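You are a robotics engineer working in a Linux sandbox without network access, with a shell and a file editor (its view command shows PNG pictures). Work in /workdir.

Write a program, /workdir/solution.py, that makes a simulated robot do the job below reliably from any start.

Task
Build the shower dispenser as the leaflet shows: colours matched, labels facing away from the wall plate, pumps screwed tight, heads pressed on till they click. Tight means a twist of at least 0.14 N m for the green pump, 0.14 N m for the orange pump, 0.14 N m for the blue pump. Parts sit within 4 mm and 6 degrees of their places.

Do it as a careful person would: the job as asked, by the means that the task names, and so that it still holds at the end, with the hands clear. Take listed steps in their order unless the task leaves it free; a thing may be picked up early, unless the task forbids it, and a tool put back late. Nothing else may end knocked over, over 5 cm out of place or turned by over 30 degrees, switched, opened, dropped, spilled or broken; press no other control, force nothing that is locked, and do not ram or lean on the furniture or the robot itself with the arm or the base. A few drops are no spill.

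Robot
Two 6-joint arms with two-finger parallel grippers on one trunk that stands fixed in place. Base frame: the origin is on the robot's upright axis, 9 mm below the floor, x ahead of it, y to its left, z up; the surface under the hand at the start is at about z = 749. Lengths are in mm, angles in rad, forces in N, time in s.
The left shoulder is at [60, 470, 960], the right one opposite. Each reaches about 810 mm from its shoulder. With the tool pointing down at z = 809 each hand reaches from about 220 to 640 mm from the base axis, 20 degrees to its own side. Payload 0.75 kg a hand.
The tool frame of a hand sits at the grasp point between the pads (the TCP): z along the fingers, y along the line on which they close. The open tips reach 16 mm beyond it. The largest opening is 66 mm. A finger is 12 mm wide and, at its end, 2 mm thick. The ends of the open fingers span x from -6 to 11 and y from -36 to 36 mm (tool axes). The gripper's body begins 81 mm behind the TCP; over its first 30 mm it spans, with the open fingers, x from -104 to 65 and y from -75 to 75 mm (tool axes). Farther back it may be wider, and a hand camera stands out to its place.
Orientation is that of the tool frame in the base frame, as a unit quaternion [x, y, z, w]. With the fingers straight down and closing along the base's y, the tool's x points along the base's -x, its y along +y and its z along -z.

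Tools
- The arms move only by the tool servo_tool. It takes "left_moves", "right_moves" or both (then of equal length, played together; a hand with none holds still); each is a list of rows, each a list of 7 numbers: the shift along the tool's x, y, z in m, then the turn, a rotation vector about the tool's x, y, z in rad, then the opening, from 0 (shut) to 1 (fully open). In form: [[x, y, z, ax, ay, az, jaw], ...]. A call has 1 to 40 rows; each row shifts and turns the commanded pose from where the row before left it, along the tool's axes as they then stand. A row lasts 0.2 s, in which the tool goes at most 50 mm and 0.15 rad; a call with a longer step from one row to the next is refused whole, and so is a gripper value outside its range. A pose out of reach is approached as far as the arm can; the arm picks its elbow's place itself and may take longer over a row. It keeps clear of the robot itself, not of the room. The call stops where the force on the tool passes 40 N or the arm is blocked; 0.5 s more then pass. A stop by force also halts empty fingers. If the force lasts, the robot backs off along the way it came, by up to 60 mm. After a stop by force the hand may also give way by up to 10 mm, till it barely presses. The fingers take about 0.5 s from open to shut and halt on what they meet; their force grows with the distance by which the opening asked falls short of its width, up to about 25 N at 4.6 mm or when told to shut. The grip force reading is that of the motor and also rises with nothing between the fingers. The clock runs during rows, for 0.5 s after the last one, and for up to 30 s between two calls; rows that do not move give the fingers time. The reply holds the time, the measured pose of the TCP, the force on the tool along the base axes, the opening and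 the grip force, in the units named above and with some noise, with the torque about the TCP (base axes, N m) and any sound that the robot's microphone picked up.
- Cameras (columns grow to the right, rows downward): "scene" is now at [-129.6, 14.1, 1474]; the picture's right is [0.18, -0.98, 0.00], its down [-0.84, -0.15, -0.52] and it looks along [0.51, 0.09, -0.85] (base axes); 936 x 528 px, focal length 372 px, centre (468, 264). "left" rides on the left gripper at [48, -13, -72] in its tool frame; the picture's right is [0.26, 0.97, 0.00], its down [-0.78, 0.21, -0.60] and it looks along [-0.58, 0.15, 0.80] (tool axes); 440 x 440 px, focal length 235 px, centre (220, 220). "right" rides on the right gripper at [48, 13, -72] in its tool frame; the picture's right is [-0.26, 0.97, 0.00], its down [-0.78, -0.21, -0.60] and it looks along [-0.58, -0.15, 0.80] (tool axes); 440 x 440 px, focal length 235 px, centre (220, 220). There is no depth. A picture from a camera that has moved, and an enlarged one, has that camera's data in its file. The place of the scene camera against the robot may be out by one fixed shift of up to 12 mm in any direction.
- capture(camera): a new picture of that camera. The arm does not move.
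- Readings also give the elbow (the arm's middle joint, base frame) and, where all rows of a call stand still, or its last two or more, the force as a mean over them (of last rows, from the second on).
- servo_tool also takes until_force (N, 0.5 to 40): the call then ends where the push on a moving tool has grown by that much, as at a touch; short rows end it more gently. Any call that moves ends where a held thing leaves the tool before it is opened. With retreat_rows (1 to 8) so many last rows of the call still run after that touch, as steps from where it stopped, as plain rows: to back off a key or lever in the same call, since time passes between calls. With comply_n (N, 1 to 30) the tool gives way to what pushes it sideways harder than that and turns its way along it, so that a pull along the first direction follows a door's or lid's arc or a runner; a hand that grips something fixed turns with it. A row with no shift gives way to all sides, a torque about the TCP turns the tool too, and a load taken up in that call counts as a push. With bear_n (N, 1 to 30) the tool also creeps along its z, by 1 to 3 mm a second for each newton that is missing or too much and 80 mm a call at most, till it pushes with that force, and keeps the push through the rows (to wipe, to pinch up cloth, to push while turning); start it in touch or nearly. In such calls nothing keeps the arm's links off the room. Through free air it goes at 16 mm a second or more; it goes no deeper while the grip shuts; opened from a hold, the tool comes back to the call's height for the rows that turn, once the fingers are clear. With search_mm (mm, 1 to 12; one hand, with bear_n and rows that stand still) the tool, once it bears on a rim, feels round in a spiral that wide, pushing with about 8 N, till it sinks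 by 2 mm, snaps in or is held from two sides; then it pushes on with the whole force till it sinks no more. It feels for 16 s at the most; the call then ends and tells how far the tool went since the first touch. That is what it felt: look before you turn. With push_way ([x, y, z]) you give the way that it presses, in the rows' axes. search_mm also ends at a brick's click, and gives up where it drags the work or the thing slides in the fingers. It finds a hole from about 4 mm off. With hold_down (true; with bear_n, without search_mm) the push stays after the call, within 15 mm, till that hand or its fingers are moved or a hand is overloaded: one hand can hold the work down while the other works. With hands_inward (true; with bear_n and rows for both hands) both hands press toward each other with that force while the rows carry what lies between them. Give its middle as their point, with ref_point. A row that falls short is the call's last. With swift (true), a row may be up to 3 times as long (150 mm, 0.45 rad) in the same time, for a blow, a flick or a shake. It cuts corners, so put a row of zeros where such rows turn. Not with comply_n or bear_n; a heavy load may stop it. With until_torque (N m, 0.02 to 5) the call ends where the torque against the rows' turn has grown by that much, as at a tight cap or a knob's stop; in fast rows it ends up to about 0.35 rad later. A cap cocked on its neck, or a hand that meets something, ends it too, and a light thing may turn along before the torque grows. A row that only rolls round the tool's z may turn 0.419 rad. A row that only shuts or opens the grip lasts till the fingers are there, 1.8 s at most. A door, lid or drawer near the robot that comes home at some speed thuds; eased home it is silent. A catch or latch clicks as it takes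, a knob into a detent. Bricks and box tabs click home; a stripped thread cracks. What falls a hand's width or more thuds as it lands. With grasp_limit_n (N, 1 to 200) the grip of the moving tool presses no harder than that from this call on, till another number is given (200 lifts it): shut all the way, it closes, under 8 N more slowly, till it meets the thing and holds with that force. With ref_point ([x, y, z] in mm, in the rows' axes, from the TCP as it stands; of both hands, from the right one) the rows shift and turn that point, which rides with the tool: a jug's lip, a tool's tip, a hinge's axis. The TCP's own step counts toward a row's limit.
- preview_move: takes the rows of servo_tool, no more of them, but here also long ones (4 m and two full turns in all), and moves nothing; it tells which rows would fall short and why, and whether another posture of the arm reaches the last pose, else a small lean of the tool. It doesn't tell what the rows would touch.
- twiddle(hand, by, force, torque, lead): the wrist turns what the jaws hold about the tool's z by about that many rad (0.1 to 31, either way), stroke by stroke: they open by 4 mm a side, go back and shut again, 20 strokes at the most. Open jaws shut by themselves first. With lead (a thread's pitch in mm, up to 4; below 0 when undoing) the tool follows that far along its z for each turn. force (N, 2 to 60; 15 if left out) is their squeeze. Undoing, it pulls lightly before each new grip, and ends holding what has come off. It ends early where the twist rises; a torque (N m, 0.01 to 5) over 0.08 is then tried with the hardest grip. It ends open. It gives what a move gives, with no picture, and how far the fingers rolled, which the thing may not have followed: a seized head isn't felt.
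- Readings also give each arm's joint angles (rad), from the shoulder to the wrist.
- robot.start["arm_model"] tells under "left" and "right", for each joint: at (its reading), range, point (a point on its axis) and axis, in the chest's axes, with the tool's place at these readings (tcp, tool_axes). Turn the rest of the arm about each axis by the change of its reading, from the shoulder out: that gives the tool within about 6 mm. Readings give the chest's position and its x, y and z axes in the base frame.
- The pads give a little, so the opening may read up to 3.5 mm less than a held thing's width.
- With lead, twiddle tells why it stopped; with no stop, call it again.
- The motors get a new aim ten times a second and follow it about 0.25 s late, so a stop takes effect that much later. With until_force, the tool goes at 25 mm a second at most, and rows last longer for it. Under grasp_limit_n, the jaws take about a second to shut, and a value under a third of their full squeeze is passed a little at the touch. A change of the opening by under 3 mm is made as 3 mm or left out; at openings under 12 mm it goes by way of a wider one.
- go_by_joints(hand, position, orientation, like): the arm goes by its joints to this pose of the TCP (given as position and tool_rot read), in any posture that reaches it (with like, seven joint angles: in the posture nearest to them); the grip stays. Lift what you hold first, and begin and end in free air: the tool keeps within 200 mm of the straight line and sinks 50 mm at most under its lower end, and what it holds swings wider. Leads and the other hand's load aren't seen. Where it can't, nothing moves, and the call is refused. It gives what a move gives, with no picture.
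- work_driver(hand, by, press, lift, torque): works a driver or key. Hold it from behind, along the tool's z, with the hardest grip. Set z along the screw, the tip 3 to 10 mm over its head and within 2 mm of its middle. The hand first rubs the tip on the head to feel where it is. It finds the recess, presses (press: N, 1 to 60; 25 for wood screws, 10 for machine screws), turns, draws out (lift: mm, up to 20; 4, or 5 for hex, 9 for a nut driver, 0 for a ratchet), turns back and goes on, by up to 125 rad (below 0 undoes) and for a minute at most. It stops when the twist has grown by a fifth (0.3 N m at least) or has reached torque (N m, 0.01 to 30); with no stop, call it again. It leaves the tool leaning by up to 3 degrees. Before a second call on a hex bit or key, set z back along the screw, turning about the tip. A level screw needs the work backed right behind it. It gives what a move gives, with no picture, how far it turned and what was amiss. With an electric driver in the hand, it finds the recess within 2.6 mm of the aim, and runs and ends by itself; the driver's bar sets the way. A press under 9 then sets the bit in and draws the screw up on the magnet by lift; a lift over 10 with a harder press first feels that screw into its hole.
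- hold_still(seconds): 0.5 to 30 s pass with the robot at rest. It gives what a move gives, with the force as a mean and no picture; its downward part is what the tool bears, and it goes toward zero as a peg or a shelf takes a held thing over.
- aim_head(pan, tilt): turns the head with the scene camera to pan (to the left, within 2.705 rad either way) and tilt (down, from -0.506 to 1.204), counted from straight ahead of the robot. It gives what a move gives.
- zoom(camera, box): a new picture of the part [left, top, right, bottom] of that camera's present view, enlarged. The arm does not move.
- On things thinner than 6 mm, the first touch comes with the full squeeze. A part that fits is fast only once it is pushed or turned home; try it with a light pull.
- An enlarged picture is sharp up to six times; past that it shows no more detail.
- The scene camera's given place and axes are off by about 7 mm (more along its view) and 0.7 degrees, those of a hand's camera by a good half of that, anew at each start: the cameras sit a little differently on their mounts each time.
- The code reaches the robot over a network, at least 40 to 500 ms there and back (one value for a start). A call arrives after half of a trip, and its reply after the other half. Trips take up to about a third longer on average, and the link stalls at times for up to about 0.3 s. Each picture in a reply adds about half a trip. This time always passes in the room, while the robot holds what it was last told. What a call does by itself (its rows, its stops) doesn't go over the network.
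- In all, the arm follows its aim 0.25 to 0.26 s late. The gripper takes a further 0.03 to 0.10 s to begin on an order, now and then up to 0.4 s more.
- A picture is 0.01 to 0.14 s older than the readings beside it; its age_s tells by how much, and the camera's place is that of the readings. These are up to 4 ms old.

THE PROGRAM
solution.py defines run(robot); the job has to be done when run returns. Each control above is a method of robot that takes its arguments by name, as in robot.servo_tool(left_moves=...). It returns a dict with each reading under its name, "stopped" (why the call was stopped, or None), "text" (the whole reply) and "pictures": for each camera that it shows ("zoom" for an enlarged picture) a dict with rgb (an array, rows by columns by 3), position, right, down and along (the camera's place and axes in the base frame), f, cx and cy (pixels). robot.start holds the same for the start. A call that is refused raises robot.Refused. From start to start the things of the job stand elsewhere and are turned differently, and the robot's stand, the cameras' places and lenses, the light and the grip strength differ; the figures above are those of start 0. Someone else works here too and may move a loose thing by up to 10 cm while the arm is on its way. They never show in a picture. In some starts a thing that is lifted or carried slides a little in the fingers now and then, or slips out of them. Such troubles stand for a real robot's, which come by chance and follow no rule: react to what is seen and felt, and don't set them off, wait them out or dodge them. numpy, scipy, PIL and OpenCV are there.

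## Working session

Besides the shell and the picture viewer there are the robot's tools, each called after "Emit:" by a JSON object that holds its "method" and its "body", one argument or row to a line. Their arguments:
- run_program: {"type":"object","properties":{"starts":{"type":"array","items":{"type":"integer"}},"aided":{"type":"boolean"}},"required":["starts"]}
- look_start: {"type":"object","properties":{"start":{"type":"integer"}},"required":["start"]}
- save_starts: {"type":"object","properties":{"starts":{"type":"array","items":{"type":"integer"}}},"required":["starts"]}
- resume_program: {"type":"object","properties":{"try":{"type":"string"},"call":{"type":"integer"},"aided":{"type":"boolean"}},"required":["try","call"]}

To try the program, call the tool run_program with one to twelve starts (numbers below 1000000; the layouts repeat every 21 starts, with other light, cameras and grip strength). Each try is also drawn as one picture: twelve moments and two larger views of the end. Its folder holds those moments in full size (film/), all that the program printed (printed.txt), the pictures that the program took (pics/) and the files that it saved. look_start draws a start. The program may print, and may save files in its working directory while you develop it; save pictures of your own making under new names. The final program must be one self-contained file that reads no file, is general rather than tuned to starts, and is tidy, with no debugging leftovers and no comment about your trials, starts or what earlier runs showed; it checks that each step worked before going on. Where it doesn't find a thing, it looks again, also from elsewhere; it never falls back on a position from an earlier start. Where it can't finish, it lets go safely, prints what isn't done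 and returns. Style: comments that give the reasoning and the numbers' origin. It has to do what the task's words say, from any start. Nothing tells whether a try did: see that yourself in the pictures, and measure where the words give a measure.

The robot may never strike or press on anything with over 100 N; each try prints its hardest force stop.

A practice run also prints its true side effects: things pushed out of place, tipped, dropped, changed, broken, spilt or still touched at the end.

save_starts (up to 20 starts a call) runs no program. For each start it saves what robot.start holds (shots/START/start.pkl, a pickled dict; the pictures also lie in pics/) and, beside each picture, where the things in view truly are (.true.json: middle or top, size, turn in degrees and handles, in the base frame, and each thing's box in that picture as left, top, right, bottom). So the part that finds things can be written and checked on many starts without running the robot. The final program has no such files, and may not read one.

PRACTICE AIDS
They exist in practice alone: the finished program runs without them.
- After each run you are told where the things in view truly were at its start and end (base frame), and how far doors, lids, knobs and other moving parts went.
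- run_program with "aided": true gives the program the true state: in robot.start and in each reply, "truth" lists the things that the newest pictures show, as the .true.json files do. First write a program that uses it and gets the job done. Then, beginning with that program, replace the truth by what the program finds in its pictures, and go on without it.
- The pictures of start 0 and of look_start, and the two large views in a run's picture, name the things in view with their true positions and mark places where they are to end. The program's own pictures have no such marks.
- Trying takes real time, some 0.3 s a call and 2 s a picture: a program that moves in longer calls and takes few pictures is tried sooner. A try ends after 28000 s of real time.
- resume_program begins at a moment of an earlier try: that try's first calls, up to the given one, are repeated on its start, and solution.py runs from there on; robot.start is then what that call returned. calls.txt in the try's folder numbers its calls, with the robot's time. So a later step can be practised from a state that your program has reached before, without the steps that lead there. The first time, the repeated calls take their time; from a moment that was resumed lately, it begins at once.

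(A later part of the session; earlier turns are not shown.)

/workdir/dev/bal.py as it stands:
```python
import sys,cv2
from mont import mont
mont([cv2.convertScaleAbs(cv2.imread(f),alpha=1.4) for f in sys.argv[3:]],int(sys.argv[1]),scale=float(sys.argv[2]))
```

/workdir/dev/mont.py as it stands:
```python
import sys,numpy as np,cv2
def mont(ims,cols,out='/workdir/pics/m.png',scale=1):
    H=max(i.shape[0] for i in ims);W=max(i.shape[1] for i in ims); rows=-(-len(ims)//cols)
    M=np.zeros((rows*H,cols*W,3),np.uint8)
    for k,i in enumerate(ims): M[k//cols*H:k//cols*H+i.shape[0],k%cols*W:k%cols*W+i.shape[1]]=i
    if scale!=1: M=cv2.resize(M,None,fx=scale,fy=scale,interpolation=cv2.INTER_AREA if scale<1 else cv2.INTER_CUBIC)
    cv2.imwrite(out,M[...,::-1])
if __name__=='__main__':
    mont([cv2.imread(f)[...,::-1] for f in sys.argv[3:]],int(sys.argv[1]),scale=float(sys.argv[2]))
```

```bash
cd /workdir && cat src/90_job.py | sed -n 1,420p
```

```text
# ---------------------------------------------------------------------------------------------
# The job
# ---------------------------------------------------------------------------------------------

# How each kind of part goes on, in heights above a bottle's bottom, as measured on built-up parts.
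#   seat:   where it comes to rest by its own weight
#   rim:    the edge that it has to get past
#   levels: those of its own sections that can catch on that edge, in the order in which they meet it
#   slack:  how far off the middle it may be there
#   lever:  how far from its middle it can hang on that edge
#   drop:   how far above its seat it is let go, so that the fingertips touch nothing
Fitting = collections.namedtuple("Fitting", "seat rim levels slack lever drop")
PUMP_HOME, PITCH = 129.2, 3.0  # a pump screws down from its seat to here, in three turns
FITTINGS = {"bottle": Fitting(0, LIP - FLOOR, [LIP - WALL_TOP, 0], 1.2, 12, 0),  # it passes the wall plate first
            "plate": Fitting(102.5, MOUTH, [PLATE_UNDERSIDE], 0.7, 75, 0.5),
            "collar": Fitting(119.5, MOUTH, [0], 0.7, 12, 4.5),
            "pump": Fitting(138, MOUTH, [TUBE_END, -21], 1, 12, 4),
            "head": Fitting(PUMP_HOME + STEM_TOP - 4, PUMP_HOME + STEM_TOP, [0], 0.7, 0, 0)}
POCKET_PLAY = np.array([0.4, 0.4, 0.05, 0.005, 0.005, 0.015])
SEATED = np.array([0.7, 0.7, 0.4, 0.008, 0.008, FREE])  # the play of a part that is seen to sit
ASKEW = np.radians(20)  # a held part that leans this far has been levered round, and no stirring gets it in
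CAP_GRIP = 20.5  # height of the TCP above a cap's lower rim, at which the tips stay clear of the collar
# The twist to screw to (N m): the task's 0.14, the wrist's friction of 0.03, and twice the reading's noise.
TIGHT = 0.25
STEADYING = 7.0  # the push (N) that keeps the dispenser from turning along; by its weight it barely holds 0.14 N m
SPOUT_SLACK = np.radians(2.5)  # under half of the task's 6 degrees
FINISHED_SHAPE = block_shape((-118, -34, 0), (118, 32, 165), TABLE)


class Necks:
    """The frame, level with the bottles' bottoms, that best fits their three mouths as they lean in the pockets."""

    def __init__(self, bottles):
        self.bottles = bottles

    @property
    def pose(self):
        mouths = np.array([carry(bottle.pose, (0, 0, MOUTH)) for bottle in self.bottles])
        along = turn("z", np.arctan2(*(mouths[2] - mouths[0])[1::-1]))
        misses = mouths @ along[:3, :3] - [(x, 0, MOUTH) for x in STATION.values()]
        return along @ shift(*(misses.min(0) + misses.max(0)) / 2)


class Builder(Handler):
    """The steps of the leaflet. Each can be begun anew after a setback."""

    def __init__(self, robot):
        super().__init__(robot)
        self.offered, self.seated = set(), set()  # the parts that have been above their places, and that sit in them
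        self.turns = collections.Counter()  # how far each pump has been screwed
        self.flaws = []  # what is amiss and cannot be mended
        self.site = self.destinations[self.bracket] = Place(self.table, np.eye(4))
        for (kind, material), part in self.parts.items():
            if fitting := FITTINGS.get(kind):
                seat = shift(STATION.get(material, 0), POCKET_Y, FLOOR + fitting.seat)
                self.destinations[part] = Place(self.site, seat, fitting.rim - fitting.seat - fitting.levels[0] + 5)

    def steps(self):
        def each(task, action):
            return [(task.format(name), functools.partial(action, colour)) for colour, name in COLOURS.items()]

        return [("find the parts", self.take_stock), ("get at the parts", self.free_parts),
                ("stand the bracket within reach", self.place_bracket),
                *each("put the {} bottle in", self.fit_bottle), ("put the neck plate on", self.fit_plate),
                *each("put the {} collar on", self.fit_collar), *each("put the {} pump in", self.fit_pump),
                *each("screw the {} pump tight", self.screw_pump), *each("press the {} head on", self.fit_head)]

    def persist(self, task, action):
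        """Tries a step until it works. After each setback it empties the hands and looks everything
        over, since the map may be out of date. Returns whether it worked."""
        troubles = Setback, self.sight.robot.Refused, ValueError  # the last comes of a picture with nothing in it
        for _ in range(9):
            try:
                action()
                trace("stage", self, task)
                return True
            except troubles as trouble:
                print(f"Trying to {task}: {trouble}")
                trace("setback", self, trouble)
            for arm in 2 * self.arms:
                with contextlib.suppress(*troubles):
                    if arm.held:
                        self.free_hand(arm)
            with contextlib.suppress(*troubles):
                self.survey()
        return False

    def take_stock(self):
        self.survey()
        for arm in self.arms[::-1]:
            self.calibrate(arm)
        for part in self.parts.values():
            # What stays hidden now is looked for again when its turn comes, with fewer things on the table.
            with contextlib.suppress(Setback):
                if not part.known:
                    self.search(part)
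                if part.kind == "bottle":
                    self.check_label(part)

    def can_take(self, part, items):
        return Planner(self.room, part, None, grasps_for(part)).least_cost(Place(part, np.eye(4)), items) < 6

    def hemmed_in(self):
        """The small parts that are hard to take, even when all that can be taken is out of the way."""
        left = [part for part in self.sight.loose() if part.kind in ("collar", "pump", "head")]
        while True:
            gone = set(self.sight.loose()) - set(left)
            free = [part for part in left if self.can_take(part, self.room.items(part, *gone))]
            if not free:
                return left
            left = [part for part in left if part not in free]

    def free_parts(self):
        """Pushes hemmed-in parts into the open while the bottles are still loose to do it with."""
        for part in self.hemmed_in():
            self.examine(part)
        for _ in range(6):
            if not any(self.push_free(part) for part in self.hemmed_in()):
                break

    def choose_site(self):
        """Settles where the bracket is to stand. One hand has to point straight down over every pocket,
        to screw and to press; the other should reach there too, and few things should have to make way."""
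        bracket, table = self.bracket, self.table.pose
        poses = level_poses(np.arange(280, 560, 20), np.arange(-440, 441, 20), full_circle(24))
        pockets = carry_each(poses, np.array([(x, 0, 0) for x in STATION.values()]))
        radii = np.array([np.linalg.norm((pockets - arm.model.shoulder[:3, 3])[..., :2], axis=-1) for arm in self.arms])
        keep = (radii.max(2).min(0) < 510) & (radii.min((0, 2)) > 300)
        poses, costs = poses[keep], np.maximum(radii.max((0, 2)) - 700, 0)[keep] / 35
        outline = carry_each(table @ poses, grid(np.linspace(-118, 118, 9), (-32, 0, 32), (10,)))
        fixed = self.room.items(*self.sight.loose())
        keep = (clearance(fixed, outline, 70) > 0) & (self.sight.inside_rim(outline).min(1) > 55)
        poses, costs, outline = poses[keep], costs[keep], outline[keep]
        for part in self.clearable(bracket):
            crowding = 1 / (1 + np.exp(clearance([part.item], outline, 55 if part.kind == "plate" else 40) / 6))
            costs += crowding * (RELAY_COST if self.can_take(part, self.room.items(part)) else 2 * CLEARING_COST)
        planner = Planner(self.room, bracket, self.site, grasps_for(bracket))
        taking = planner.costs(Place(bracket, np.eye(4)), fixed).min(1)
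        putting = np.array([[reach_costs(arm, bracket, table @ poses @ tool, LIFT) for tool in planner.tools] for arm in self.arms])
        costs += np.minimum((taking[..., None] + putting).min((0, 1)), taking.min() + putting.min((0, 1)) + CLEARING_COST)
        # The way there may need a change of hands, for which the table has no room.
        while np.isfinite(costs.min()):
            self.site.local = poses[costs.argmin()]
            trace("say", "SITE", costs.min(), poses[costs.argmin()][:2, 3], np.degrees(heading(poses[costs.argmin()])))
            planner.items = self.room.items(bracket, *filter(self.crowds_site, self.clearable(bracket)))
            with contextlib.suppress(Setback):
                planner.cheapest(taking)
                return
            costs[np.linalg.norm((poses - self.site.local)[:, :2, (0, 3)] * (50, 1), axis=(1, 2)) < 110] = np.inf
        raise Setback("there is no place to take the bracket to")

    def crowds_site(self, part):
        """Whether the part lies where the dispenser will stand, or so close that no hand will get at it."""
        finished = FINISHED_SHAPE, self.site.pose
        if clearance([finished], carry(part.pose, part.shape.skin), 30 if part.kind == "bottle" else 15) < 0:
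            return True
        fixed = self.room.items(self.bracket, *self.sight.loose())
        return part.kind != "bottle" and self.can_take(part, fixed) and not self.can_take(part, [*fixed, finished])

    def place_bracket(self):
        bracket = self.bracket
        bracket.movable, self.room.reserved = True, []
        if bracket in self.lost or not bracket.known:
            self.search(bracket)
        self.choose_site()
        self.room.reserved = [(bracket, (FINISHED_SHAPE, self.site.pose))]
        for part in self.clearable(bracket):
            if self.crowds_site(part):
                self.put_aside(part)
        self.set_down(*self.bring(bracket, self.site))
        bracket.movable = False

    def shaken(self):
        """Tells the map that the dispenser was touched, so that its parts may have shifted within their play."""
        self.kalman.loosen(self.bracket, 0.2 * TOUCHED)
        for part in self.sight.known():
            if part.holder is self.bracket:
                self.kalman.loosen(part, POCKET_PLAY)

    def look_ahead(self, arm, holder):
        """Sees how the load sits in the fingers, and that the dispenser is still under it. The load hides
        much of that from the hand, so the scene camera looks as well."""
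        sight, near = self.sight, self.check_grip(arm, [holder])
        stack = [part for part in near if part.footing is self.bracket]
        picture = sight.picture(sight.scene, carry(self.bracket.pose, FINISHED_SHAPE.corners))
        afar = {part: sight.follow(sight.scene, picture, part, [STILL]) for part in [*stack, arm.held]}
        trace("look", self, None, afar)
        if not any(near[part] or afar[part] for part in stack) and False in (near[holder], *map(afar.get, stack)):
            raise Setback(f"the {holder.name} is not where it was")

    def look_from_beside(self, arm, place, entry, holder):
        """A small part hides the rim below it, which has its own colour, so the hand steps back to see both."""
        rim, hover, part = shift(z=entry) @ place.pose, self.above(arm, place, entry + 20), arm.held

        def drawback(tool):
            eye = inverse(tool @ arm.camera.local)
            rays = unit(carry(eye @ rim, 5 * CUBE))
            hidden = cast_scene([(part.shape, eye @ tool @ part.local)], rays)[0] < FAR
            return hidden.mean() + rays[:, 1].mean() + FAR * ~within_range(arm.model.solve(tool))

        beside = min((shift(40 * np.cos(a), 40 * np.sin(a)) @ hover for a in full_circle(24)), key=drawback)
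        arm.move([limited(arm.model.solve(tool)) for tool in (hover, beside)], 2 * SLOW)
        self.look_ahead(arm, holder)
        self.check_grip(arm, close_on=np.vstack([part.surroundings(4), carry(rim, 20 * CUBE - (0, 0, 20))]))
        arm.move([limited(arm.model.solve(self.above(arm, place, entry + height))) for height in (20, 10)], SLOW)

    def dip(self, arm, place, level, nudge, enough):
        """Lines the held part up just above the rim and bears down lightly. Returns whether it went deep enough.

        Friction holds a part on the rim's chamfer, so one that stays up is stirred, with the wrist
        taking back what the push has swung it aside.
        """
        part = arm.held
        fitting = FITTINGS[part.kind]
        entry, point = fitting.rim - fitting.seat - level, carry(part.local, (0, 0, level))
        poised = nudge @ self.above(arm, place, entry + 3)
        if not within_range(arm.model.solve(poised)) or lean(part.pose) > ASKEW:
            raise Setback(f"the {part.name} has turned too far in the fingers")
        home_in(arm, poised, fitting.slack, point)
        tool = nudge @ self.above(arm, place, entry - 7)
        q = arm.nearest(tool, point)
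        arm.move([q], CREEP, touching=True)
        self.shaken()
        for radius in (0, 1.5, 3):
            if radius:
                back = np.clip(carry(tool, point) - carry(part.pose, (0, 0, level)), -2.5, 2.5)[:2]
                q = q + arm.nearest(shift(*back) @ arm.model.pose, point, wrist_only=True) - arm.q
                arm.stir(q, radius)
            if fitting.lever:
                self.check_grip(arm, parts=[part])
            depth = entry + place.pose[2, 3] - part.pose[2, 3] - lean(part.pose) * fitting.lever
            trace("say", "STIR" if radius else "FEED", part.name, part.pose[:3, 3] - place.pose[:3, 3] - (0, 0, entry), np.degrees(lean(part.pose)).round(1), "depth %.1f" % depth, level, "elbow %.2f" % arm.q[2])
            if depth > enough or lean(part.pose) > ASKEW:
                break
        return depth > enough

    def feed(self, arm, place, level, holder):
        """Lowers the held part until its section at this level is past the rim. The arm lands about as far
        off as the parts have play, so it may have to hop up and dip again."""
        part = arm.held
        entry = FITTINGS[part.kind].rim - FITTINGS[part.kind].seat - level
        for hop in range(7):
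            small = part.kind in ("collar", "head")
            arm.move(arm.line_to(self.above(arm, place, entry + (16 if small else 10))), SLOW)
            if hop and part.kind == "head":
                # A head that is on after all clings to its stem, and has now lifted the pump with it.
                if self.sight.follow(arm.camera, self.sight.picture(arm.camera), holder, [STILL]) is False:
                    return
            if small:
                self.look_from_beside(arm, place, entry, holder)
            else:
                self.look_ahead(arm, holder)
            # An arm that meets the rim slides away from its shoulder, so it aims a little short. Its give there
            # reads as up to 2.5 mm of depth, and a head goes on by only 4 mm. With each miss it gets likelier
            # that the map itself is off, so the aim spirals outwards and less depth will do.
            inward = unit((arm.model.shoulder - place.pose)[:3, 3] * (1, 1, 0))
            nudge = shift(*0.7 * inward + 0.3 * hop * carry(turn("z", 2.4 * (hop - 1)), inward))
            if self.dip(arm, place, level, nudge, 3 - 0.15 * hop):
                return
        raise Setback(f"the {part.name} does not go in")

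    def inspect(self, part, arm=None, shunned=()):
        """Whether a part of the dispenser is seen where the map has it, by this hand or else from other sides."""
        eyes = list(shunned)
        while len(eyes) < 3:
            if eyes or not arm:
                arm = self.view(carry(part.pose, part.shape.skin), 140 + part.shape.reach, eyes)
            eyes.append(arm.camera.pose[:3, 3])
            if self.look(arm, [part])[1][part] or self.look(arm, [part], part.surroundings(12))[1][part]:
                return True
        return False

    def lies_on_plate(self, part):
        """Looks for a part that may lie any way up on the neck plate, or on the necks that stand 25 mm above it."""
        height, eyes = self.plate.pose[2, 3] + PLATE_TOP - self.table.pose[2, 3], []
        rests = [shift(z=height + above) @ resting(part.shape, turn("y", tilt) @ turn("z", spin)) for above in (0, 25)
                 for tilt in np.linspace(0, np.pi, 7) for spin in full_circle(int(1 + 11 * np.sin(tilt)))]
        around_its_neck, all_along = STATION[part.material] + np.arange(-40, 41, 20), np.arange(-100, 101, 25)
        for stretch in (around_its_neck, around_its_neck, all_along):
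            arm = self.view(carry(self.plate.pose @ shift(z=PLATE_TOP), grid(stretch, (-25, 25), (10, 50))), 180, eyes)
            eyes.append(arm.camera.pose[:3, 3])
            if (self.sight.find(arm.camera, self.look(arm)[0], part, rests)
                    and self.sight.find(arm.camera, self.sight.picture(arm.camera, part.surroundings(25)), part, rests)):
                self.kalman.reset(part, self.plate, inverse(self.plate.pose) @ part.pose, [3, 3, 3, 0.1, 0.1, 0.1])
                if self.inspect(part, shunned=eyes[-1:]):
                    return True
        return False

    def sits_near(self, part, holder, place, arm=None):
        """Whether the part is seen at its place, stuck on the way there, or fallen beside it.
        If so, it rides on the dispenser in the map."""
        def seen_at(height, sigma, hand=None):
            self.kalman.reset(part, holder, inverse(holder.pose) @ shift(z=height) @ place.pose, sigma)
            return self.inspect(part, hand)

        last = part.pose
        if (seen_at(0, [1.5, 1.5, 2, 0.03, 0.03, 0.08], arm) or seen_at(min(place.travel, 30) / 2, [4, 4, 10, 0.15, 0.15, 0.2])
                or self.plate in self.seated and part.kind != "pump" and self.lies_on_plate(part)):
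            self.lost.discard(part)
            return True
        self.kalman.reset(part, None, last, MOVED)
        self.lost.add(part)
        return False

    def fit(self, part, holder, base, local):
        """Puts a part on at a pose in the base's frame, and sees that it sits there."""
        fitting, place = FITTINGS[part.kind], Place(base, local, self.destinations[part].travel)
        # A part that left the fingers right above its place may have fallen into it.
        if not (part in self.lost & self.offered and self.sits_near(part, holder, place)):
            arm, place = self.bring(part, place)
            self.offered.add(part)
            self.look_ahead(arm, holder)
            with venture(arm):
                for level in fitting.levels:
                    self.feed(arm, place, level, holder)
                if part.pose[2, 3] > place.pose[2, 3] + fitting.drop + 1:
                    arm.move(arm.line_to(self.above(arm, place, fitting.drop)), CREEP, touching=True)
            trace("say", "DOWN", part.pose[:3, 3] - place.pose[:3, 3])
            self.release(arm)
            self.lost.add(part)
            self.shaken()
            withdraw(arm)
            if not self.sits_near(part, holder, place, arm):
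                raise Setback(f"the {part.name} is not at its place")
        trace("say", "RESULT", part.name, to_twist(inverse(place.pose) @ part.pose) * (1, 1, 1, 57, 57, 57))
        if part.kind == "pump":  # its cap may stay up on the mouth until it is turned
            place = Place(place, shift(z=np.clip(part.pose[2, 3] - place.pose[2, 3], 0, MOUTH - fitting.seat)))
        miss = inverse(place.pose) @ part.pose
        if abs(miss[:3, 3]).max() > 4 or lean(miss) > np.radians(8):
            raise Setback(f"the {part.name} does not sit right")
        self.kalman.pin(part, holder, inverse(holder.pose) @ place.pose, SEATED)
        self.seated.add(part)

    def check_label(self, bottle):
        """Whether a bottle is white in front or plain behind. If two views deny it, it is turned round in the map."""
        # Points just under the surface count as hidden in a glancing view, which could not tell the faces apart.
        spots, eyes, denials = grid(np.linspace(-14, 14, 5), (-21.7, 21.7), np.linspace(72, 98, 4)), [], 0
        while denials < 2 and len(eyes) < 4:
            arm = self.view(carry(bottle.pose, spots), 180, eyes)
            picture, points = self.look(arm)[0], carry(bottle.pose, spots)
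            eyes.append(arm.camera.pose[:3, 3])
            shown = picture.label_at(picture.pixels(carry(inverse(arm.camera.pose), points)))
            fitting = ((shown == bottle.material) == (spots[:, 1] > 0))[(shown != BLACK) & self.sight.unhidden(eyes[-1], points)]
            trace("say", "LABEL", len(fitting), fitting.sum())
            if len(fitting) > 5 and fitting.mean() > 0.5:
                return True
            denials += len(fitting) > 5
        if denials:
            self.kalman.reframe(bottle, turn("z", np.pi))
        return not denials

    def fit_bottle(self, colour):
        bottle = self.parts["bottle", colour]
        if not any(part.holder is self.bracket for part in self.sight.known()):
            self.survey()
            if np.linalg.norm(to_twist(inverse(self.site.pose) @ self.bracket.pose) * np.repeat((1, 75), 3)) > 30:
                self.place_bracket()
        self.fit(bottle, self.bracket, self.bracket, self.destinations[bottle].local)
        if not self.check_label(bottle):
            raise Setback(f"the label of the {bottle.name} faces the wall plate")

    def fit_plate(self):
        necks = Necks([self.parts["bottle", colour] for colour in COLOURS])
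        self.fit(self.plate, self.bracket, necks, shift(z=FITTINGS["plate"].seat))

    def fit_collar(self, colour):
        bottle = self.parts["bottle", colour]
        self.fit(self.parts["collar", colour], bottle, bottle, shift(z=FITTINGS["collar"].seat))

    def fit_pump(self, colour):
        bottle = self.parts["bottle", colour]
        self.fit(self.parts["pump", colour], bottle, bottle, shift(z=FITTINGS["pump"].seat))

    def from_above(self, part, headings):
        """The arm and the attitude, among these headings, that best point straight down over a part."""
        attitudes = np.array([turn("z", a) @ turn("y", np.pi) for a in headings])
        q = np.array([arm.model.solve(shift(*carry(part.pose, (0, 0, 30))) @ attitudes) for arm in self.arms])
        number, choice = np.unravel_index((strain(q) + FAR * ~within_range(q)).argmin(), q.shape[:2])
        return self.arms[number], attitudes[choice]

    def wound_back(self, arm, pump):
        """The tool's pose on the pump's cap, with the wrist rolled anticlockwise nearly to its stop."""
        cap = shift(*carry(pump.pose, (0, 0, CAP_GRIP)))
        tools = np.array([cap @ turn("z", a) @ turn("y", np.pi) for a in full_circle(72)])
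        return tools[abs(arm.model.solve(tools)[:, 5] + arm.side * 2.85).argmin()]

    @staticmethod
    def tighten(arm):
        """Turns on in small steps, bearing down ever harder, but not up to the wrist's own stop, which would
        feel like a tight pump. Returns the twist reached, as a mean of three readings."""
        q, twists = arm.q, [0]
        for step in range(1, 10):
            q = q + arm.side * 0.04 * np.eye(6)[5]
            if np.mean(twists) > TIGHT or abs(q[5]) > JOINT_HIGH[5]:
                break
            twists = []
            for _ in range(3):
                arm.play([q] * 2, touching=True, pushes=STEADYING + step)
                twists.append(arm.twist)
            trace("say", "TWIST", *np.round(twists, 2))
        return np.mean(twists)

    def screw_pump(self, colour):
        """Screws a pump down in strokes of nearly a turn, until the twist rises with its cap on the collar."""
        pump, stroke = self.parts["pump", colour], 5.7
        arm = self.from_above(pump, full_circle(4))[0]
        arm.jaw = 48
        self.travel(arm, arm.model.solve(shift(z=50) @ self.wound_back(arm, pump)))
        if self.look(arm, [pump])[1][pump] is False and not self.inspect(pump):
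            raise Setback(f"the {pump.name} is not where it was")
        with venture(arm):
            for _ in range(6):
                tool = self.wound_back(arm, pump)
                arm.move([arm.model.solve(shift(z=22) @ tool)], FAST)
                settle(arm, tool, 0.9, (0, 0, 10))
                arm.set_jaw(0)
                if arm.opening < 29:
                    raise Setback(f"the fingers missed the {pump.name}")
                end = arm.nearest(shift(z=-PITCH * stroke / (2 * np.pi)) @ arm.model.pose, (0, 0, 10))
```

```bash
cd /workdir && sed -n 420,560p src/90_job.py; grep -n -i -E "TWIST|STROKE|setback|stage" runs/076_start129/trace.txt | tail -50 | cut -c1-200
```

```text
                end = arm.nearest(shift(z=-PITCH * stroke / (2 * np.pi)) @ arm.model.pose, (0, 0, 10))
                start, end[5] = arm.q, arm.q[5] + arm.side * stroke
                resisted = arm.play(np.linspace(start, end, MOST_ROWS + 1)[1:], touching=True, until_torque=0.1,
                                    pushes=np.minimum(2.5 * np.arange(MOST_ROWS) + 2, STEADYING))
                twist = self.tighten(arm) if resisted or arm.twist > 0.15 else 0
                self.turns[pump] += abs(arm.q - start)[5] / (2 * np.pi)
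                arm.play([arm.q], touching=True)
                arm.set_jaw(48)
                arm.move(arm.line_to(shift(z=25) @ arm.model.pose), SLOW)
                self.shaken()
                self.kalman.loosen(self.bracket, 0.1 * np.eye(6)[5], pump.pivot)
                self.kalman.loosen(pump, [0.2, 0.2, 3, 0.005, 0.005, 0])
                verdicts = self.look(arm, [pump], parts=[self.plate, *(self.parts["pump", c] for c in COLOURS)])[1]
                if not any(verdicts[part] for part in verdicts if part is not pump):
                    raise Setback("the dispenser has turned along")
                trace("say", "SCREW", pump.name, pump.local[:3, 3], resisted and resisted[:20], "%.2f" % twist)
                if twist > TIGHT and self.turns[pump] > 2.9 and pump.local[2, 3] < PUMP_HOME + 2.5:
                    self.kalman.pin(pump, pump.holder, shift(z=PUMP_HOME) @ turn("z", heading(pump.local)), SEATED)
                    return withdraw(arm)
        raise Setback(f"the {pump.name} does not get tight")

    def spout_error(self, head):
        """How far the spout is turned from facing straight away from the wall plate."""
        return heading(inverse(self.bracket.pose) @ head.pose)

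    def look_down_on(self, head):
        """Brings a hand, pointing straight down, to above a head, and sees how that is turned."""
        arm, attitude = self.from_above(head, heading(head.pose) + np.pi * np.array([-0.5, 0.5]))
        arm.jaw = 50
        self.travel(arm, arm.model.solve(shift(*carry(head.pose, (0, 0, 60))) @ attitude))
        self.look(arm, [head])
        if not self.look(arm, close_on=head.surroundings(15))[1][head] and not self.inspect(head):
            self.kalman.hand_over(head, None)
            self.lost.add(head)
            self.seated.discard(head)
            raise Setback(f"the {head.name} is not on its pump")
        trace("say", "SPOUT", head.name, "%.1f" % np.degrees(self.spout_error(head)), head.local[:3, 3])
        return arm, attitude

    def turn_spout(self, arm, attitude, head):
        """Turns a head that sits loosely on its stem; once it has clicked, it is locked to the pump."""
        error, arm.jaw = self.spout_error(head), 36
        with venture(arm):
            settle(arm, shift(*carry(head.pose, (0, 0, TIP_REACH + 4))) @ attitude, 0.8, (0, 0, 10))
            arm.set_jaw(0)
            arm.move([arm.q + arm.side * error * np.eye(6)[5]], CREEP, touching=True)
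            arm.set_jaw(36)
        arm.move(arm.line_to(shift(z=40) @ arm.model.pose), SLOW)
        head.local = head.local @ turn("z", -error)
        self.kalman.loosen(head, [0.1, 0.1, 0.5, 0.005, 0.005, 0.08])
        self.shaken()

    def press(self, arm, attitude, head):
        """Presses on a head with the nearly shut fingertips, harder and harder, until its click is heard."""
        tool = shift(*carry(head.pose, (0, 0, HEAD_TOP))) @ attitude @ shift(*-TIPS)
        arm.set_jaw(6)
        with venture(arm):
            settle(arm, shift(z=3) @ tool, 1)
            arm.move([arm.nearest(shift(z=-1) @ tool, TIPS)], CREEP, touching=True)
        tool = shift(*carry(arm.model.pose, TIPS) - carry(tool, TIPS)) @ tool
        for push in range(4, 38, 3):
            # The wrist takes back what the big joints give sideways, which would tip the dispenser over.
            level = shift(z=arm.model.pose[2, 3] - tool[2, 3]) @ tool
            q = np.r_[arm.model.solve(level)[:3], arm.nearest(level, TIPS, wrist_only=True)[3:]]
            stopped = arm.play([q] * 2, touching=True, pushes=(push - 1.5, push))
            clicked = re.search("heard.*(snap|click)", arm.reply["text"])
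            trace("say", "PRESS", push, carry(arm.model.pose, TIPS) - carry(tool, TIPS), arm.reply[arm.name + "_ft_force"])
            # A head clicks after 5 mm; tips that have gone much farther have slid off it.
            if clicked or stopped or np.linalg.norm(carry(arm.model.pose, TIPS) - carry(tool, TIPS)) > 8.5:
                break
        if not stopped:
            arm.play([q] * 3, touching=True, pushes=(0.6 * push, 0.3 * push, 1))
        arm.move(arm.line_to(shift(z=25) @ tool), SLOW)
        self.kalman.loosen(head, [1, 1, 4, 0.06, 0.06, 0.1])
        self.shaken()
        return clicked

    def fit_head(self, colour):
        head, pump = self.parts["head", colour], self.parts["pump", colour]
        if head not in self.seated:
            facing_out = turn("z", heading(inverse(pump.pose) @ self.bracket.pose))
            self.fit(head, pump, pump, shift(z=FITTINGS["head"].seat - PUMP_HOME) @ facing_out)
        for _ in range(4):
            arm, attitude = self.look_down_on(head)
            if abs(self.spout_error(head)) < SPOUT_SLACK:
                break
            self.turn_spout(arm, attitude, head)
        else:
            raise Setback(f"the spout of the {head.name} does not come round")
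        if not self.press(arm, attitude, head):
            raise Setback(f"the {head.name} has not clicked")
        self.look_down_on(head)
        if abs(self.spout_error(head)) > np.radians(6):  # turning it back now would loosen the pump
            self.flaws.append(f"turn the spout of the {head.name} straight")


def run(robot):
    builder = Builder(robot)
    steps = builder.steps()
    while steps and builder.persist(*steps[0]):
        del steps[0]
    for arm in builder.arms:
        builder.persist(f"take the {arm.name} hand away", functools.partial(builder.park, arm))
    undone = builder.flaws + [task for task, _ in steps]
    print("Not done: " + ", ".join(undone) if undone else "The dispenser is built.")
34: 41    92 STAGE find the parts cpu 23 mem ['273', '273']
35: 41    92 STAGE get at the parts cpu 23 mem ['274', '274']
104:100   198 STAGE stand the bracket within reach cpu 37 mem ['275', '275']
145:138   248 STAGE put the green bottle in cpu 46 mem ['275', '275']
185:170   286 STAGE put the orange bottle in cpu 51 mem ['276', '276']
225:203   333 STAGE put the blue bottle in cpu 57 mem ['276', '276']
256:228   370 STAGE put the neck plate on cpu 61 mem ['276', '276']
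265:234   379 SETBACK the green collar has moved ['fit_collar', 'fit', 'bring', 'pick', 'grip']
266:234   379 STAGE setback cpu 61 mem ['276', '276']
318:282   440 STAGE put the green collar on cpu 71 mem ['277', '277']
351:309   476 STAGE put the orange collar on cpu 75 mem ['277', '277']
383:335   507 STAGE put the blue collar on cpu 78 mem ['278', '278']
426:370   561 STAGE put the green pump in cpu 85 mem ['278', '278']
485:420   641 STAGE put the orange pump in cpu 98 mem ['309', '283']
547:473   725 STAGE put the blue pump in cpu 112 mem ['309', '284']
583:515   828   TWIST 0.13 0.06 0.1
587:518   832   TWIST 0.21 0.22 0.19
591:521   834   TWIST 0.28 0.3 0.29
597:526   840 STAGE screw the green pump tight cpu 115 mem ['309', '285']
635:569   954   TWIST 0.0 -0.02 0.01
639:572   957   TWIST 0.04 -0.01 -0.01
643:575   960   TWIST 0.13 0.11 0.07
647:578   963   TWIST 0.32 0.28 0.3
652:587  1004 SETBACK the dispenser has turned along ['screw_pump']
653:587  1004 STAGE setback cpu 118 mem ['309', '285']
667:605  1049 SETBACK the orange pump is not where it was ['screw_pump']
668:605  1049 STAGE setback cpu 143 mem ['309', '301']
682:623  1100 SETBACK the orange pump is not where it was ['screw_pump']
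683:623  1100 STAGE setback cpu 169 mem ['309', '302']
697:641  1148 SETBACK the orange pump is not where it was ['screw_pump']
698:641  1148 STAGE setback cpu 195 mem ['309', '303']
712:659  1196 SETBACK the orange pump is not where it was ['screw_pump']
713:659  1196 STAGE setback cpu 218 mem ['309', '303']
727:677  1243 SETBACK the orange pump is not where it was ['screw_pump']
728:677  1243 STAGE setback cpu 242 mem ['309', '308']
742:695  1286 SETBACK the orange pump is not where it was ['screw_pump']
743:695  1286 STAGE setback cpu 262 mem ['309', '308']
753:708  1315 SETBACK the left arm was stopped: stopped in row 3 (left hand): the force on the tool passed its limit at 40 N (the readings are from after the stop); the commanded pose is now the measu
754:708  1315 STAGE setback cpu 270 mem ['309', '309']
764:721  1343 SETBACK the left arm was stopped: stopped in row 4 (left hand): the force on the tool passed its limit at 40 N (the readings are from after the stop); the commanded pose is now the measu
765:721  1343 STAGE setback cpu 278 mem ['310', '310']
768:728  1349 STAGE take the left hand away cpu 290 mem ['310', '310']
769:728  1349 STAGE take the right hand away cpu 290 mem ['310', '310']
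```

```bash
cd /workdir && sed -n 547,668p runs/076_start129/trace.txt | cut -c1-190; sed -n '560,590p' runs/076_start129/calls.txt | cut -c1-260
```

```text
473   725 STAGE put the blue pump in cpu 112 mem ['309', '284']
474   730     mv l   [341.  51. 956.] miss [-0.2 -1.3  0.7] [  4   7 -14  -5  11  11] F [-7 13 -1] op 49.0
475   730   look l br:0.48 pl:0.66 gco:0.71!17 gpu:0.78 gpu:0.80
476   732     mv l   [341.  55. 925.] miss [-0.2  2.2 -2. ] [-2 -3 12  0 -5 -3] F [ 3 -3  3] op 49.0
477   732     mv l   [342.  52. 915.] miss [ 1.2 -1.2  1.8] [ -1   2 -10   2   5  -1] F [ 2 -2  4] op 49.0
478   734     mv l   [341.  53. 905.] miss [-0.   0.2 -0.3] [ 0 -2  5  0 -6 -3] F [ 1 -1  6] op 49.0
480   748     mv l T [340.  53. 902.] miss [-0.4  0.1 -0.4] [-1  2 -3  5  5  5] F [-1  0 11] op 32.8
481   749     mv l T [340.  53. 902.] miss [ 0.   0.4 -0.1] [ 0  0  0  0  1 -1] F [-6  9  6] op 32.8
483   751     mv l   [340.  54. 921.] miss [ 0.1  0.3 -2.7] [-1  4  2  0 -3 -9] F [ 0  0 -7] op 47.9
484   751   look l pl:0.59 gpu:0.77 gpu:0.77
484   751   SCREW green pump [ -0.8  -0.6 135.9] None 0.00
486   762     mv l   [340.  52. 928.] miss [-0.2 -1.6  3.3] [ 3 -1 -9 -2  6 11] F [ 2 -4 -5] op 47.9
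487   763     mv l   [340.  54. 908.] miss [-0.2  0.9 -2.1] [-1  0  8  1 -6 -2] F [ 2 -1  5] op 47.9
488   764     mv l   [341.  53. 901.] miss [ 0.6  0.1 -1.1] [-2  3 -2  2  1  1] F [ 0 -2  5] op 47.9
491   776     mv l T [340.  54. 898.] miss [-0.3  1.  -0.8] [-2 -1  4  3  0  7] F [ 1 -2 11] op 32.9
492   777     mv l T [341.  54. 898.] miss [ 0.2 -0.1 -0.2] [ 0  0  0  0 -1 -2] F [ 3 -5  8] op 32.9
494   780     mv l   [340.  56. 920.] miss [-0.6  0.8 -2.5] [  0  -2  12   0 -11   3] F [ 2 -1 -8] op 47.9
495   780   look l pl:0.63 gpu:0.76 gpu:0.76
495   780   SCREW green pump [ -0.8  -0.6 133. ] None 0.00
497   790     mv l   [342.  52. 923.] miss [ 1.3 -1.9  1.2] [  0   5 -13   0   5  -1] F [0 1 2] op 47.9
498   792     mv l   [340.  56. 907.] miss [-0.9  2.9 -0.1] [ 0 -7 12 -4  0  1] F [ 0 -2  5] op 47.9
499   793     mv l   [339.  53. 899.] miss [-0.9 -0.3 -0.7] [ 1  4 -5  3  7  2] F [-2  3  3] op 47.9
500   794     mv l   [341.  53. 898.] miss [ 0.7 -0.2 -0.5] [ 0  1  0 -2 -3 -1] F [ 1 -1  4] op 47.9
502   804     mv l T [341.  53. 894.] miss [-0.1  0.1 -0.5] [-2 -1  4  5 -5 11] F [0 2 9] op 32.9
503   804     mv l T [341.  52. 894.] miss [ 0.5 -0.2 -0.3] [ 0  0  0  0 -3 -4] F [0 0 8] op 32.9
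505   807     mv l   [342.  51. 918.] miss [ 0.4 -0.6 -1.4] [ 0  2  1  0 -6  0] F [ 2 -2 -7] op 47.9
506   807   look l pl:0.68 gpu:0.77 gpu:0.77
506   807   SCREW green pump [ -0.8  -0.6 130.2] None 0.00
508   817     mv l   [340.  53. 920.] miss [-0.4  0.3  1.3] [ 0 -2  0  1  3 -3] F [ 10 -16  -1] op 47.9
509   818     mv l   [341.  52. 906.] miss [ 0.6 -1.   1.1] [ 0  1 -6  0  2  0] F [ 2 -2  5] op 47.9
510   820     mv l   [339.  53. 896.] miss [-1.2  0.  -0.9] [ 1 -2  7  2 -5 -1] F [ 2 -3  5] op 47.9
512   825    < servo_tool stopped in row 13 (left hand): the torque grew by the amount asked; the commanded pose is now the measured one ['stopped in row 13 (left hand): the torque grew by t
512   825     mv l T [340.  54. 895.] miss [-0.1  0.8  1.8] [  -3   -3   -1    7    5 4043] F [-5  9 -3] op 32.9
513   826     mv l T [340.  54. 895.] miss [-0.3 -0.3  0.1] [ 1  0  0  0  0 26] F [ 4 -6  4] op 32.9
514   827     mv l T [340.  54. 895.] miss [-0.3 -0.3  0.1] [ 1  0  0  0  0 25] F [ 5 -7  4] op 32.9
515   828     mv l T [340.  54. 895.] miss [-0.3 -0.3  0.1] [ 1  0  0  0  0 25] F [ 5 -7  2] op 32.9
515   828   TWIST 0.13 0.06 0.1
516   829     mv l T [340.  54. 895.] miss [-0.3 -0.2  0.1] [-1  0  0  5  0 33] F [-1 -1  3] op 32.9
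517   830     mv l T [340.  54. 895.] miss [-0.3 -0.2  0.1] [-1  0  0  5  0 33] F [-1  0  2] op 32.9
518   832     mv l T [340.  54. 895.] miss [-0.3 -0.2  0.1] [-1  0  0  5  0 33] F [0 0 2] op 32.9
518   832   TWIST 0.21 0.22 0.19
519   832     mv l T [340.  54. 895.] miss [-0.1 -0.6  0.1] [-1  0  0  5 -2 42] F [  5 -10   8] op 32.9
520   834     mv l T [340.  54. 895.] miss [-0.1 -0.6  0.1] [-1  0  0  5 -2 42] F [ 7 -9  9] op 32.9
521   834     mv l T [340.  54. 894.] miss [-0.2 -0.3 -0.2] [-1  0  1  5 -2 42] F [  7 -11   8] op 32.9
521   834   TWIST 0.28 0.3 0.29
522   835     mv l T [340.  54. 895.] miss [ 0.2 -0.1  0.3] [ 1  0 -1 -2  0  3] F [ 4 -6  1] op 32.9
524   838     mv l   [342.  52. 929.] miss [ 1.8 -1.9  9.2] [  0 -16  -4  -3  -5   8] F [ 1 -1 -8] op 48.1
525   838   look l pl:0.78 opu:0.72!14 bpu:0.69 gpu:0.79 gpu:0.79
525   838   SCREW green pump [ -1.   -0.7 128.9] stopped in row 13 (l 0.29
526   840     mv l   [ 343.   54. 1002.] miss [ 0.6  0.7 -0.9] [-2 -2  7  0 -6 -1] F [ 2 -3 -8] op 48.1
526   840 STAGE screw the green pump tight cpu 115 mem ['309', '285']
527   845     mv l   [380. 118. 959.] miss [-0.8 -0.6  0.2] [ 2  3 -5 -1  7  2] F [ 12 -13   2] op 48.1
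528   845   look l br:0.54 pl:0.73 gpu:0.65 gco:0.35 gco:0.38 oco:0.76 opu:0.77 opu:0.78
529   847     mv l   [379. 119. 932.] miss [-0.9 -0.   1. ] [ 1 -4  3  0 -1  2] F [ 1 -2  5] op 48.1
530   848     mv l   [380. 118. 917.] miss [ 0.6 -0.5 -0.1] [ 0  1 -1  0 -2  1] F [ 1 -2  5] op 48.1
531   850     mv l   [379. 119. 908.] miss [-0.2  0.1 -0.8] [ 0  2  0  0  1 -5] F [ 2 -3  4] op 48.1
533   862     mv l T [378. 120. 900.] miss [-1.3  1.5 -4.3] [-2  4  8  5 -4 10] F [ 3 -3  7] op 31.5
534   863     mv l T [379. 121. 900.] miss [0.6 0.2 0.1] [-1  0 -1  0  0 -2] F [-8  6  4] op 31.5
536   866     mv l   [378. 122. 922.] miss [-0.6  0.9 -1.3] [ 0  0  4  0  0 -1] F [ 1 -2 -7] op 47.5
537   866   look l pl:0.70 gpu:0.64 bpu:0.64 opu:0.72 opu:0.72
537   866   SCREW orange pump [ -0.3  -1.5 136.3] None 0.00
539   876     mv l   [379. 121. 925.] miss [ 0.2  0.3 -0.4] [  0  -4   8  -3 -10   3] F [ 8 -8 -2] op 47.5
540   877     mv l   [377. 120. 911.] miss [-1.4 -1.1  0.5] [ 1  0 -2  7  4 -3] F [ 1 -2  6] op 47.5
541   878     mv l   [378. 120. 903.] miss [ 0.3 -0.8 -0.1] [ 0  5 -8  1  7 -3] F [ 0 -2  5] op 47.5
543   894     mv l T [379. 121. 899.] miss [ 0.9  1.1 -0. ] [-3 -4  7  0 -9 17] F [-4  5 12] op 31.7
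544   895     mv l T [379. 120. 899.] miss [ 0.1 -0.8 -0.1] [ 1  0  0 -1 -3 -4] F [ 5 -5 10] op 31.5
546   897     mv l   [379. 123. 920.] miss [ 0.1  1.2 -2.4] [ 0  2  6 -5 -4  0] F [ 2  0 -8] op 47.5
547   897   look l pl:0.69 gpu:0.73 bpu:0.70 opu:0.74 opu:0.74
547   897   SCREW orange pump [ -0.3  -1.6 133. ] None 0.00
549   908     mv l   [379. 119. 921.] miss [ 1.3 -1.6 -0.6] [-1  2 -1  2 -9  7] F [0 0 1] op 47.5
550   908     mv l   [377. 121. 909.] miss [-1.4  1.6  1.6] [-1 -7  6  1  4 -4] F [ 1 -2  4] op 47.5
551   910     mv l   [378. 120. 901.] miss [ 0.6 -0.6  1. ] [ 0  1 -5  1  3  1] F [ 1 -2  5] op 47.5
553   923     mv l T [378. 120. 897.] miss [-0.   0.2 -0.2] [-1 -1  3  3 -3  7] F [ 3 -4 14] op 31.7
554   924     mv l T [378. 120. 897.] miss [ 0.  -0.4  0.1] [ 1  0  0 -1 -1 -2] F [ 0  0 12] op 31.7
556   927     mv l   [379. 120. 918.] miss [ 0.3  0.  -3.6] [ 0  4  5 -2 -9  0] F [ 2  0 -7] op 47.7
557   927   look l pl:0.73 gpu:0.67 bpu:0.76 opu:0.80 opu:0.79
557   927   SCREW orange pump [ -0.3  -1.6 130. ] None 0.00
559   937     mv l   [378. 120. 921.] miss [ 0.4 -0.6  2.5] [ 0 -1 -8  1  8  2] F [ 2 -3 -3] op 47.7
560   938     mv l   [378. 120. 902.] miss [ 0.2 -0.6 -2.4] [ 0  6 -1  1 -3 -2] F [1 0 5] op 47.7
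561   940     mv l   [377. 121. 895.] miss [-0.5  0.6 -1.4] [-1  0  4  2 -3 -3] F [ 3 -3  5] op 47.7
562   941     mv l   [377. 122. 892.] miss [-0.4  1.5 -2.7] [ 0  2  7 -4 -4  5] F [-6  6  1] op 47.7
563   942     mv l   [378. 119. 899.] miss [ 1.  -1.4  2.2] [ 0  1 -9  1  5 -5] F [-10  10  -2] op 47.7
564   943     mv l   [379. 119. 899.] miss [ 1.5 -0.6  1.9] [-1 -4 -1 -2 -6  1] F [-4  5  1] op 47.7
566   951    < servo_tool stopped in row 24 (left hand): the torque grew by the amount asked; the commanded pose is now the measured one ['stopped in row 24 (left hand): the torque grew by t
566   951     mv l T [377. 121. 897.] miss [-1.5  1.8  1. ] [  -1   -8    9    2    0 2568] F [0 0 2] op 32.0
567   952     mv l T [377. 121. 897.] miss [0.3 0.3 0.1] [-4  0  0  7  0 33] F [ 2 -2  6] op 32.0
568   953     mv l T [378. 121. 897.] miss [0.6 0.5 0.1] [-4  0  0  5  0 35] F [ 3 -2  5] op 32.0
569   954     mv l T [378. 121. 897.] miss [0.6 0.5 0.1] [-4  0  0  5  0 35] F [ 2 -2  6] op 32.0
569   954   TWIST 0.0 -0.02 0.01
570   955     mv l T [377. 121. 897.] miss [0.3 0.3 0.1] [-4  0  0  7  0 45] F [0 0 5] op 32.0
571   956     mv l T [377. 121. 897.] miss [0.3 0.3 0.1] [-4  0  0  7  0 40] F [0 1 4] op 32.0
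572   957     mv l T [377. 121. 897.] miss [0.3 0.3 0.1] [-4  0  0  7  0 40] F [ 1 -1  5] op 32.0
572   957   TWIST 0.04 -0.01 -0.01
573   958     mv l T [378. 122. 897.] miss [1.  0.9 0.1] [-6  0  0  7  0 51] F [10 -8  8] op 32.0
574   959     mv l T [378. 122. 897.] miss [ 0.8  1.1 -0.2] [-6  0  1  7  0 49] F [ 8 -9 10] op 32.0
575   960     mv l T [378. 122. 897.] miss [ 0.8  1.1 -0.2] [-6  0  1  7  0 47] F [ 8 -8  9] op 32.0
575   960   TWIST 0.13 0.11 0.07
576   961     mv l T [377. 122. 897.] miss [ 0.2  1.2 -0.2] [-6  0  1  9  2 64] F [-2  2  4] op 32.0
577   962     mv l T [377. 122. 897.] miss [ 0.2  1.2 -0.2] [-6  0  1  9  2 63] F [-1  2  4] op 32.0
578   963     mv l T [377. 122. 897.] miss [ 0.2  1.2 -0.2] [-6  0  1  9  2 63] F [-2  2  5] op 32.0
578   963   TWIST 0.32 0.28 0.3
579   964     mv l T [378. 121. 898.] miss [ 1.  -1.1  1.4] [ 0  0 -5  1  0 33] F [-7  9 -7] op 32.0
581   966     mv l   [381. 120. 928.] miss [ 1.1 -1.1  4. ] [ 0 -6 -3  0 -2 31] F [  2  -2 -11] op 48.1
582   966   look l pl:0.27 pl:0.28 bpu:0.09 bpu:0.30 opu:0.10 opu:0.31!62 LOST ['opu']
587  1004     mv l   [381. 119. 965.] miss [1.4 1.4 6.3] [ -5 -14   1   3  -1 -13] F [ 6 -8 -4] op 48.1
587  1004 SETBACK the dispenser has turned along ['screw_pump']
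587  1004 STAGE setback cpu 118 mem ['309', '285']
588  1009     mv l   [ 297.  641. 1060.] miss [-3.3 -0.1  0.2] [-5 -8  7 -2  2  5] F [9 6 3] op 48.1
594  1009   look s gbo:0.09 gbo:0.10 br:0.66 pl:0.02 pl:0.12 gpu:0.14!33 gpu:0.27 opu:0.04!12 opu:0.25!24 bpu:0.01 bpu:0.46!12 gco:0.21 gco:0.32 oco:0.00 oco:0.34!18 bco:0.05!38 bco:0.46 ghe
595  1027     mv l   [403. 124. 947.] miss [-2.6 -0.4 -0.2] [ 5 -3  6 -2  1 -1] F [-9 11 -1] op 48.1
596  1027   look l gbo:0.00 br:0.16 br:0.34!17 pl:0.11 pl:0.21 gpu:0.00 gpu:0.13 bpu:0.00 bpu:0.26 gco:0.00 gco:0.23 bco:0.00 bco:0.54 opu:0.03 opu:0.49!61 LOST ['gbo', 'pl', 'gpu', 'bpu', '
597  1031     mv l   [411. 128. 991.] miss [ 0.5  0.1 -1. ] [  0  -4  10  -2 -13   6] F [ 1 -2 -7] op 66.1
598  1031   look l br:0.10 br:0.10 pl:0.09!18 pl:0.19 gpu:0.02!23 gpu:0.22!12 bpu:0.04 bpu:0.26 gco:0.00 gco:0.14 bco:0.01 bco:0.18 opu:0.02 opu:0.43!18 LOST ['br', 'pl', 'gpu', 'bpu', 'gco'
599  1031   look l br:0.22 br:0.31 pl:0.10 pl:0.13 bpu:0.05!15 bpu:0.20 bco:0.01 bco:0.13 opu:0.01 opu:0.34!17 LOST ['pl', 'bpu', 'bco']
600  1039     mv l   [292. 114. 945.] miss [-0.2  0.4  0.1] [ -1  -2  -1   8   0 -13] F [  4 -14  -3] op 66.1
601  1039   look l gbo:0.00 gbo:0.13 bbo:0.00 bbo:0.30 br:0.02 br:0.23 pl:0.25 pl:0.23 gpu:0.05 gpu:0.15 bpu:0.09 bpu:0.23!13 gco:0.15 gco:0.34 oco:0.06!46 oco:0.47!18 bco:0.00 opu:0.08!27 o
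602  1039   look l gbo:0.00 gbo:0.02!20 bbo:0.03 bbo:0.28!15 br:0.03 br:0.05 pl:0.16 pl:0.17 gpu:0.02 gpu:0.00!17 bpu:0.09 bpu:0.09!23 oco:0.10!33 oco:0.35!17 bco:0.00 opu:0.07 opu:0.13!23 L
603  1049     mv l   [399. 198. 970.] miss [ 1.4 -0.2 -0.8] [ 0  3 -1 -1 -5 -1] F [ 0 -1 -7] op 66.1
604  1049   look l br:0.02 br:0.14 pl:0.01!14 pl:0.02 gpu:0.01 gpu:0.13 bpu:0.02 bpu:0.21 gco:0.00 gco:0.13!25 oco:0.05!25 oco:0.16!29 bco:0.00 bco:0.19!13 opu:0.02 opu:0.17!68 LOST ['br', '
605  1049   look l br:0.00 br:0.12 pl:0.03 pl:0.07!28 gpu:0.01 gpu:0.16!28 bpu:0.06 bpu:0.16 gco:0.00 oco:0.05!18 oco:0.15!29 bco:0.00 bco:0.14!13 ghe:0.00 ghe:0.07 ohe:0.83 bhe:0.60 opu:0.0
605  1049 SETBACK the orange pump is not where it was ['screw_pump']
605  1049 STAGE setback cpu 143 mem ['309', '301']
560 938.5 s servo_tool
561 939.8 s servo_tool
562 940.8 s servo_tool
563 941.9 s servo_tool
564 942.9 s servo_tool
565 944.1 s servo_tool
566 950.6 s servo_tool
567 951.6 s servo_tool
568 952.7 s servo_tool
569 953.7 s servo_tool
570 954.7 s servo_tool
571 955.8 s servo_tool
572 956.8 s servo_tool
573 957.8 s servo_tool
574 958.8 s servo_tool
575 959.8 s servo_tool
576 960.8 s servo_tool
577 961.8 s servo_tool
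578 962.9 s servo_tool
579 963.8 s servo_tool
580 965.0 s servo_tool
581 966.2 s servo_tool
582 966.4 s capture
583 975.7 s servo_tool
584 984.3 s servo_tool
585 992.9 s servo_tool
586 1001.5 s servo_tool
587 1004.0 s servo_tool
588 1009.0 s servo_tool
589 1009.1 s zoom
590 1009.3 s zoom
```

```bash
cd /workdir && ls runs/076_start129/ && ls runs/076_start129/pics | grep -E "^(55|58|59|60)" | grep png | tr '\n' ' '; grep -n "def venture" -A22 src/*.py; python3 - <<'E'
from PIL import Image
import glob
fs=[sorted(glob.glob(f'/workdir/runs/076_start129/pics/{n}_*.png'))[0] for n in (557,582,596,598,601,604) if glob.glob(f'/workdir/runs/076_start129/pics/{n}_*.png')]
print(fs)
E
```

```text
bal
calls.txt
film
film.png
log.pkl
pics
printed.txt
solution.py
state_041.pkl
state_100.pkl
state_138.pkl
state_170.pkl
state_203.pkl
state_228.pkl
state_234.pkl
state_282.pkl
state_309.pkl
state_335.pkl
state_370.pkl
state_420.pkl
state_473.pkl
state_526.pkl
state_587.pkl
state_605.pkl
state_623.pkl
state_641.pkl
state_659.pkl
state_677.pkl
state_695.pkl
state_708.pkl
state_721.pkl
state_728.pkl
trace.txt
552_left.png 584_left.png 595_left.png 605_left.png src/80_handler.py:30:def venture(arm):
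src/80_handler.py-31-    """If anything goes wrong in the tight spot that the hand now enters, it comes straight back out."""
src/80_handler.py-32-    start = arm.model.pose
src/80_handler.py-33-    try:
src/80_handler.py-34-        yield
src/80_handler.py-35-    except Setback:
src/80_handler.py-36-        if arm.jaw == 0 and not arm.held:
src/80_handler.py-37-            arm.set_jaw(arm.opening + SPARE_OPENING)
src/80_handler.py-38-        arm.move(arm.line_to(start), SLOW)
src/80_handler.py-39-        raise
src/80_handler.py-40-
src/80_handler.py-41-
src/80_handler.py-42-class Handler(Scout):
src/80_handler.py-43-    """Takes parts and puts them down. destinations holds the place at which each part is to end."""
src/80_handler.py-44-
src/80_handler.py-45-    def __init__(self, robot):
src/80_handler.py-46-        super().__init__(robot)
src/80_handler.py-47-        self.destinations = {}
src/80_handler.py-48-
src/80_handler.py-49-    def clearable(self, part):
src/80_handler.py-50-        """The things that may be put aside to make room for a part."""
src/80_handler.py-51-        waiting = [part, *(owner for owner, _ in self.room.reserved)]
src/80_handler.py-52-        return [other for other in self.sight.loose() if other not in waiting]
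[]
```

```bash
cd /workdir && ls runs/076_start129/bal | tail -70 | tr '\n' ' '; ls runs/076_start129/pics | grep png | tail -20 | tr '\n' ' '; python3 dev/bal.py 3 1 runs/076_start129/bal/557.png runs/076_start129/bal/582.png runs/076_start129/bal/596.png runs/076_start129/bal/598.png runs/076_start129/bal/601.png runs/076_start129/bal/604.png
```

```text
456.png 457.png 463.png 465.png 466.png 469.png 473.png 475.png 484.png 495.png 506.png 525.png 528.png 537.png 547.png 557.png 582.png 594.png 596.png 598.png 599.png 601.png 602.png 604.png 605.png 612.png 614.png 616.png 617.png 619.png 620.png 622.png 623.png 630.png 632.png 634.png 635.png 637.png 638.png 640.png 641.png 648.png 650.png 652.png 653.png 655.png 656.png 658.png 659.png 666.png 668.png 670.png 671.png 673.png 674.png 676.png 677.png 684.png 686.png 688.png 689.png 691.png 692.png 694.png 695.png 702.png 704.png 715.png 717.png 728.png 751_zoom.png 752_zoom.png 753_zoom.png 754_zoom.png 755_zoom.png 756_zoom.png 759_left.png 765_zoom.png 766_zoom.png 767_zoom.png 768_zoom.png 769_zoom.png 770_zoom.png 772_left.png 778_zoom.png 779_zoom.png 780_zoom.png 781_zoom.png 782_zoom.png 783_zoom.png 
```

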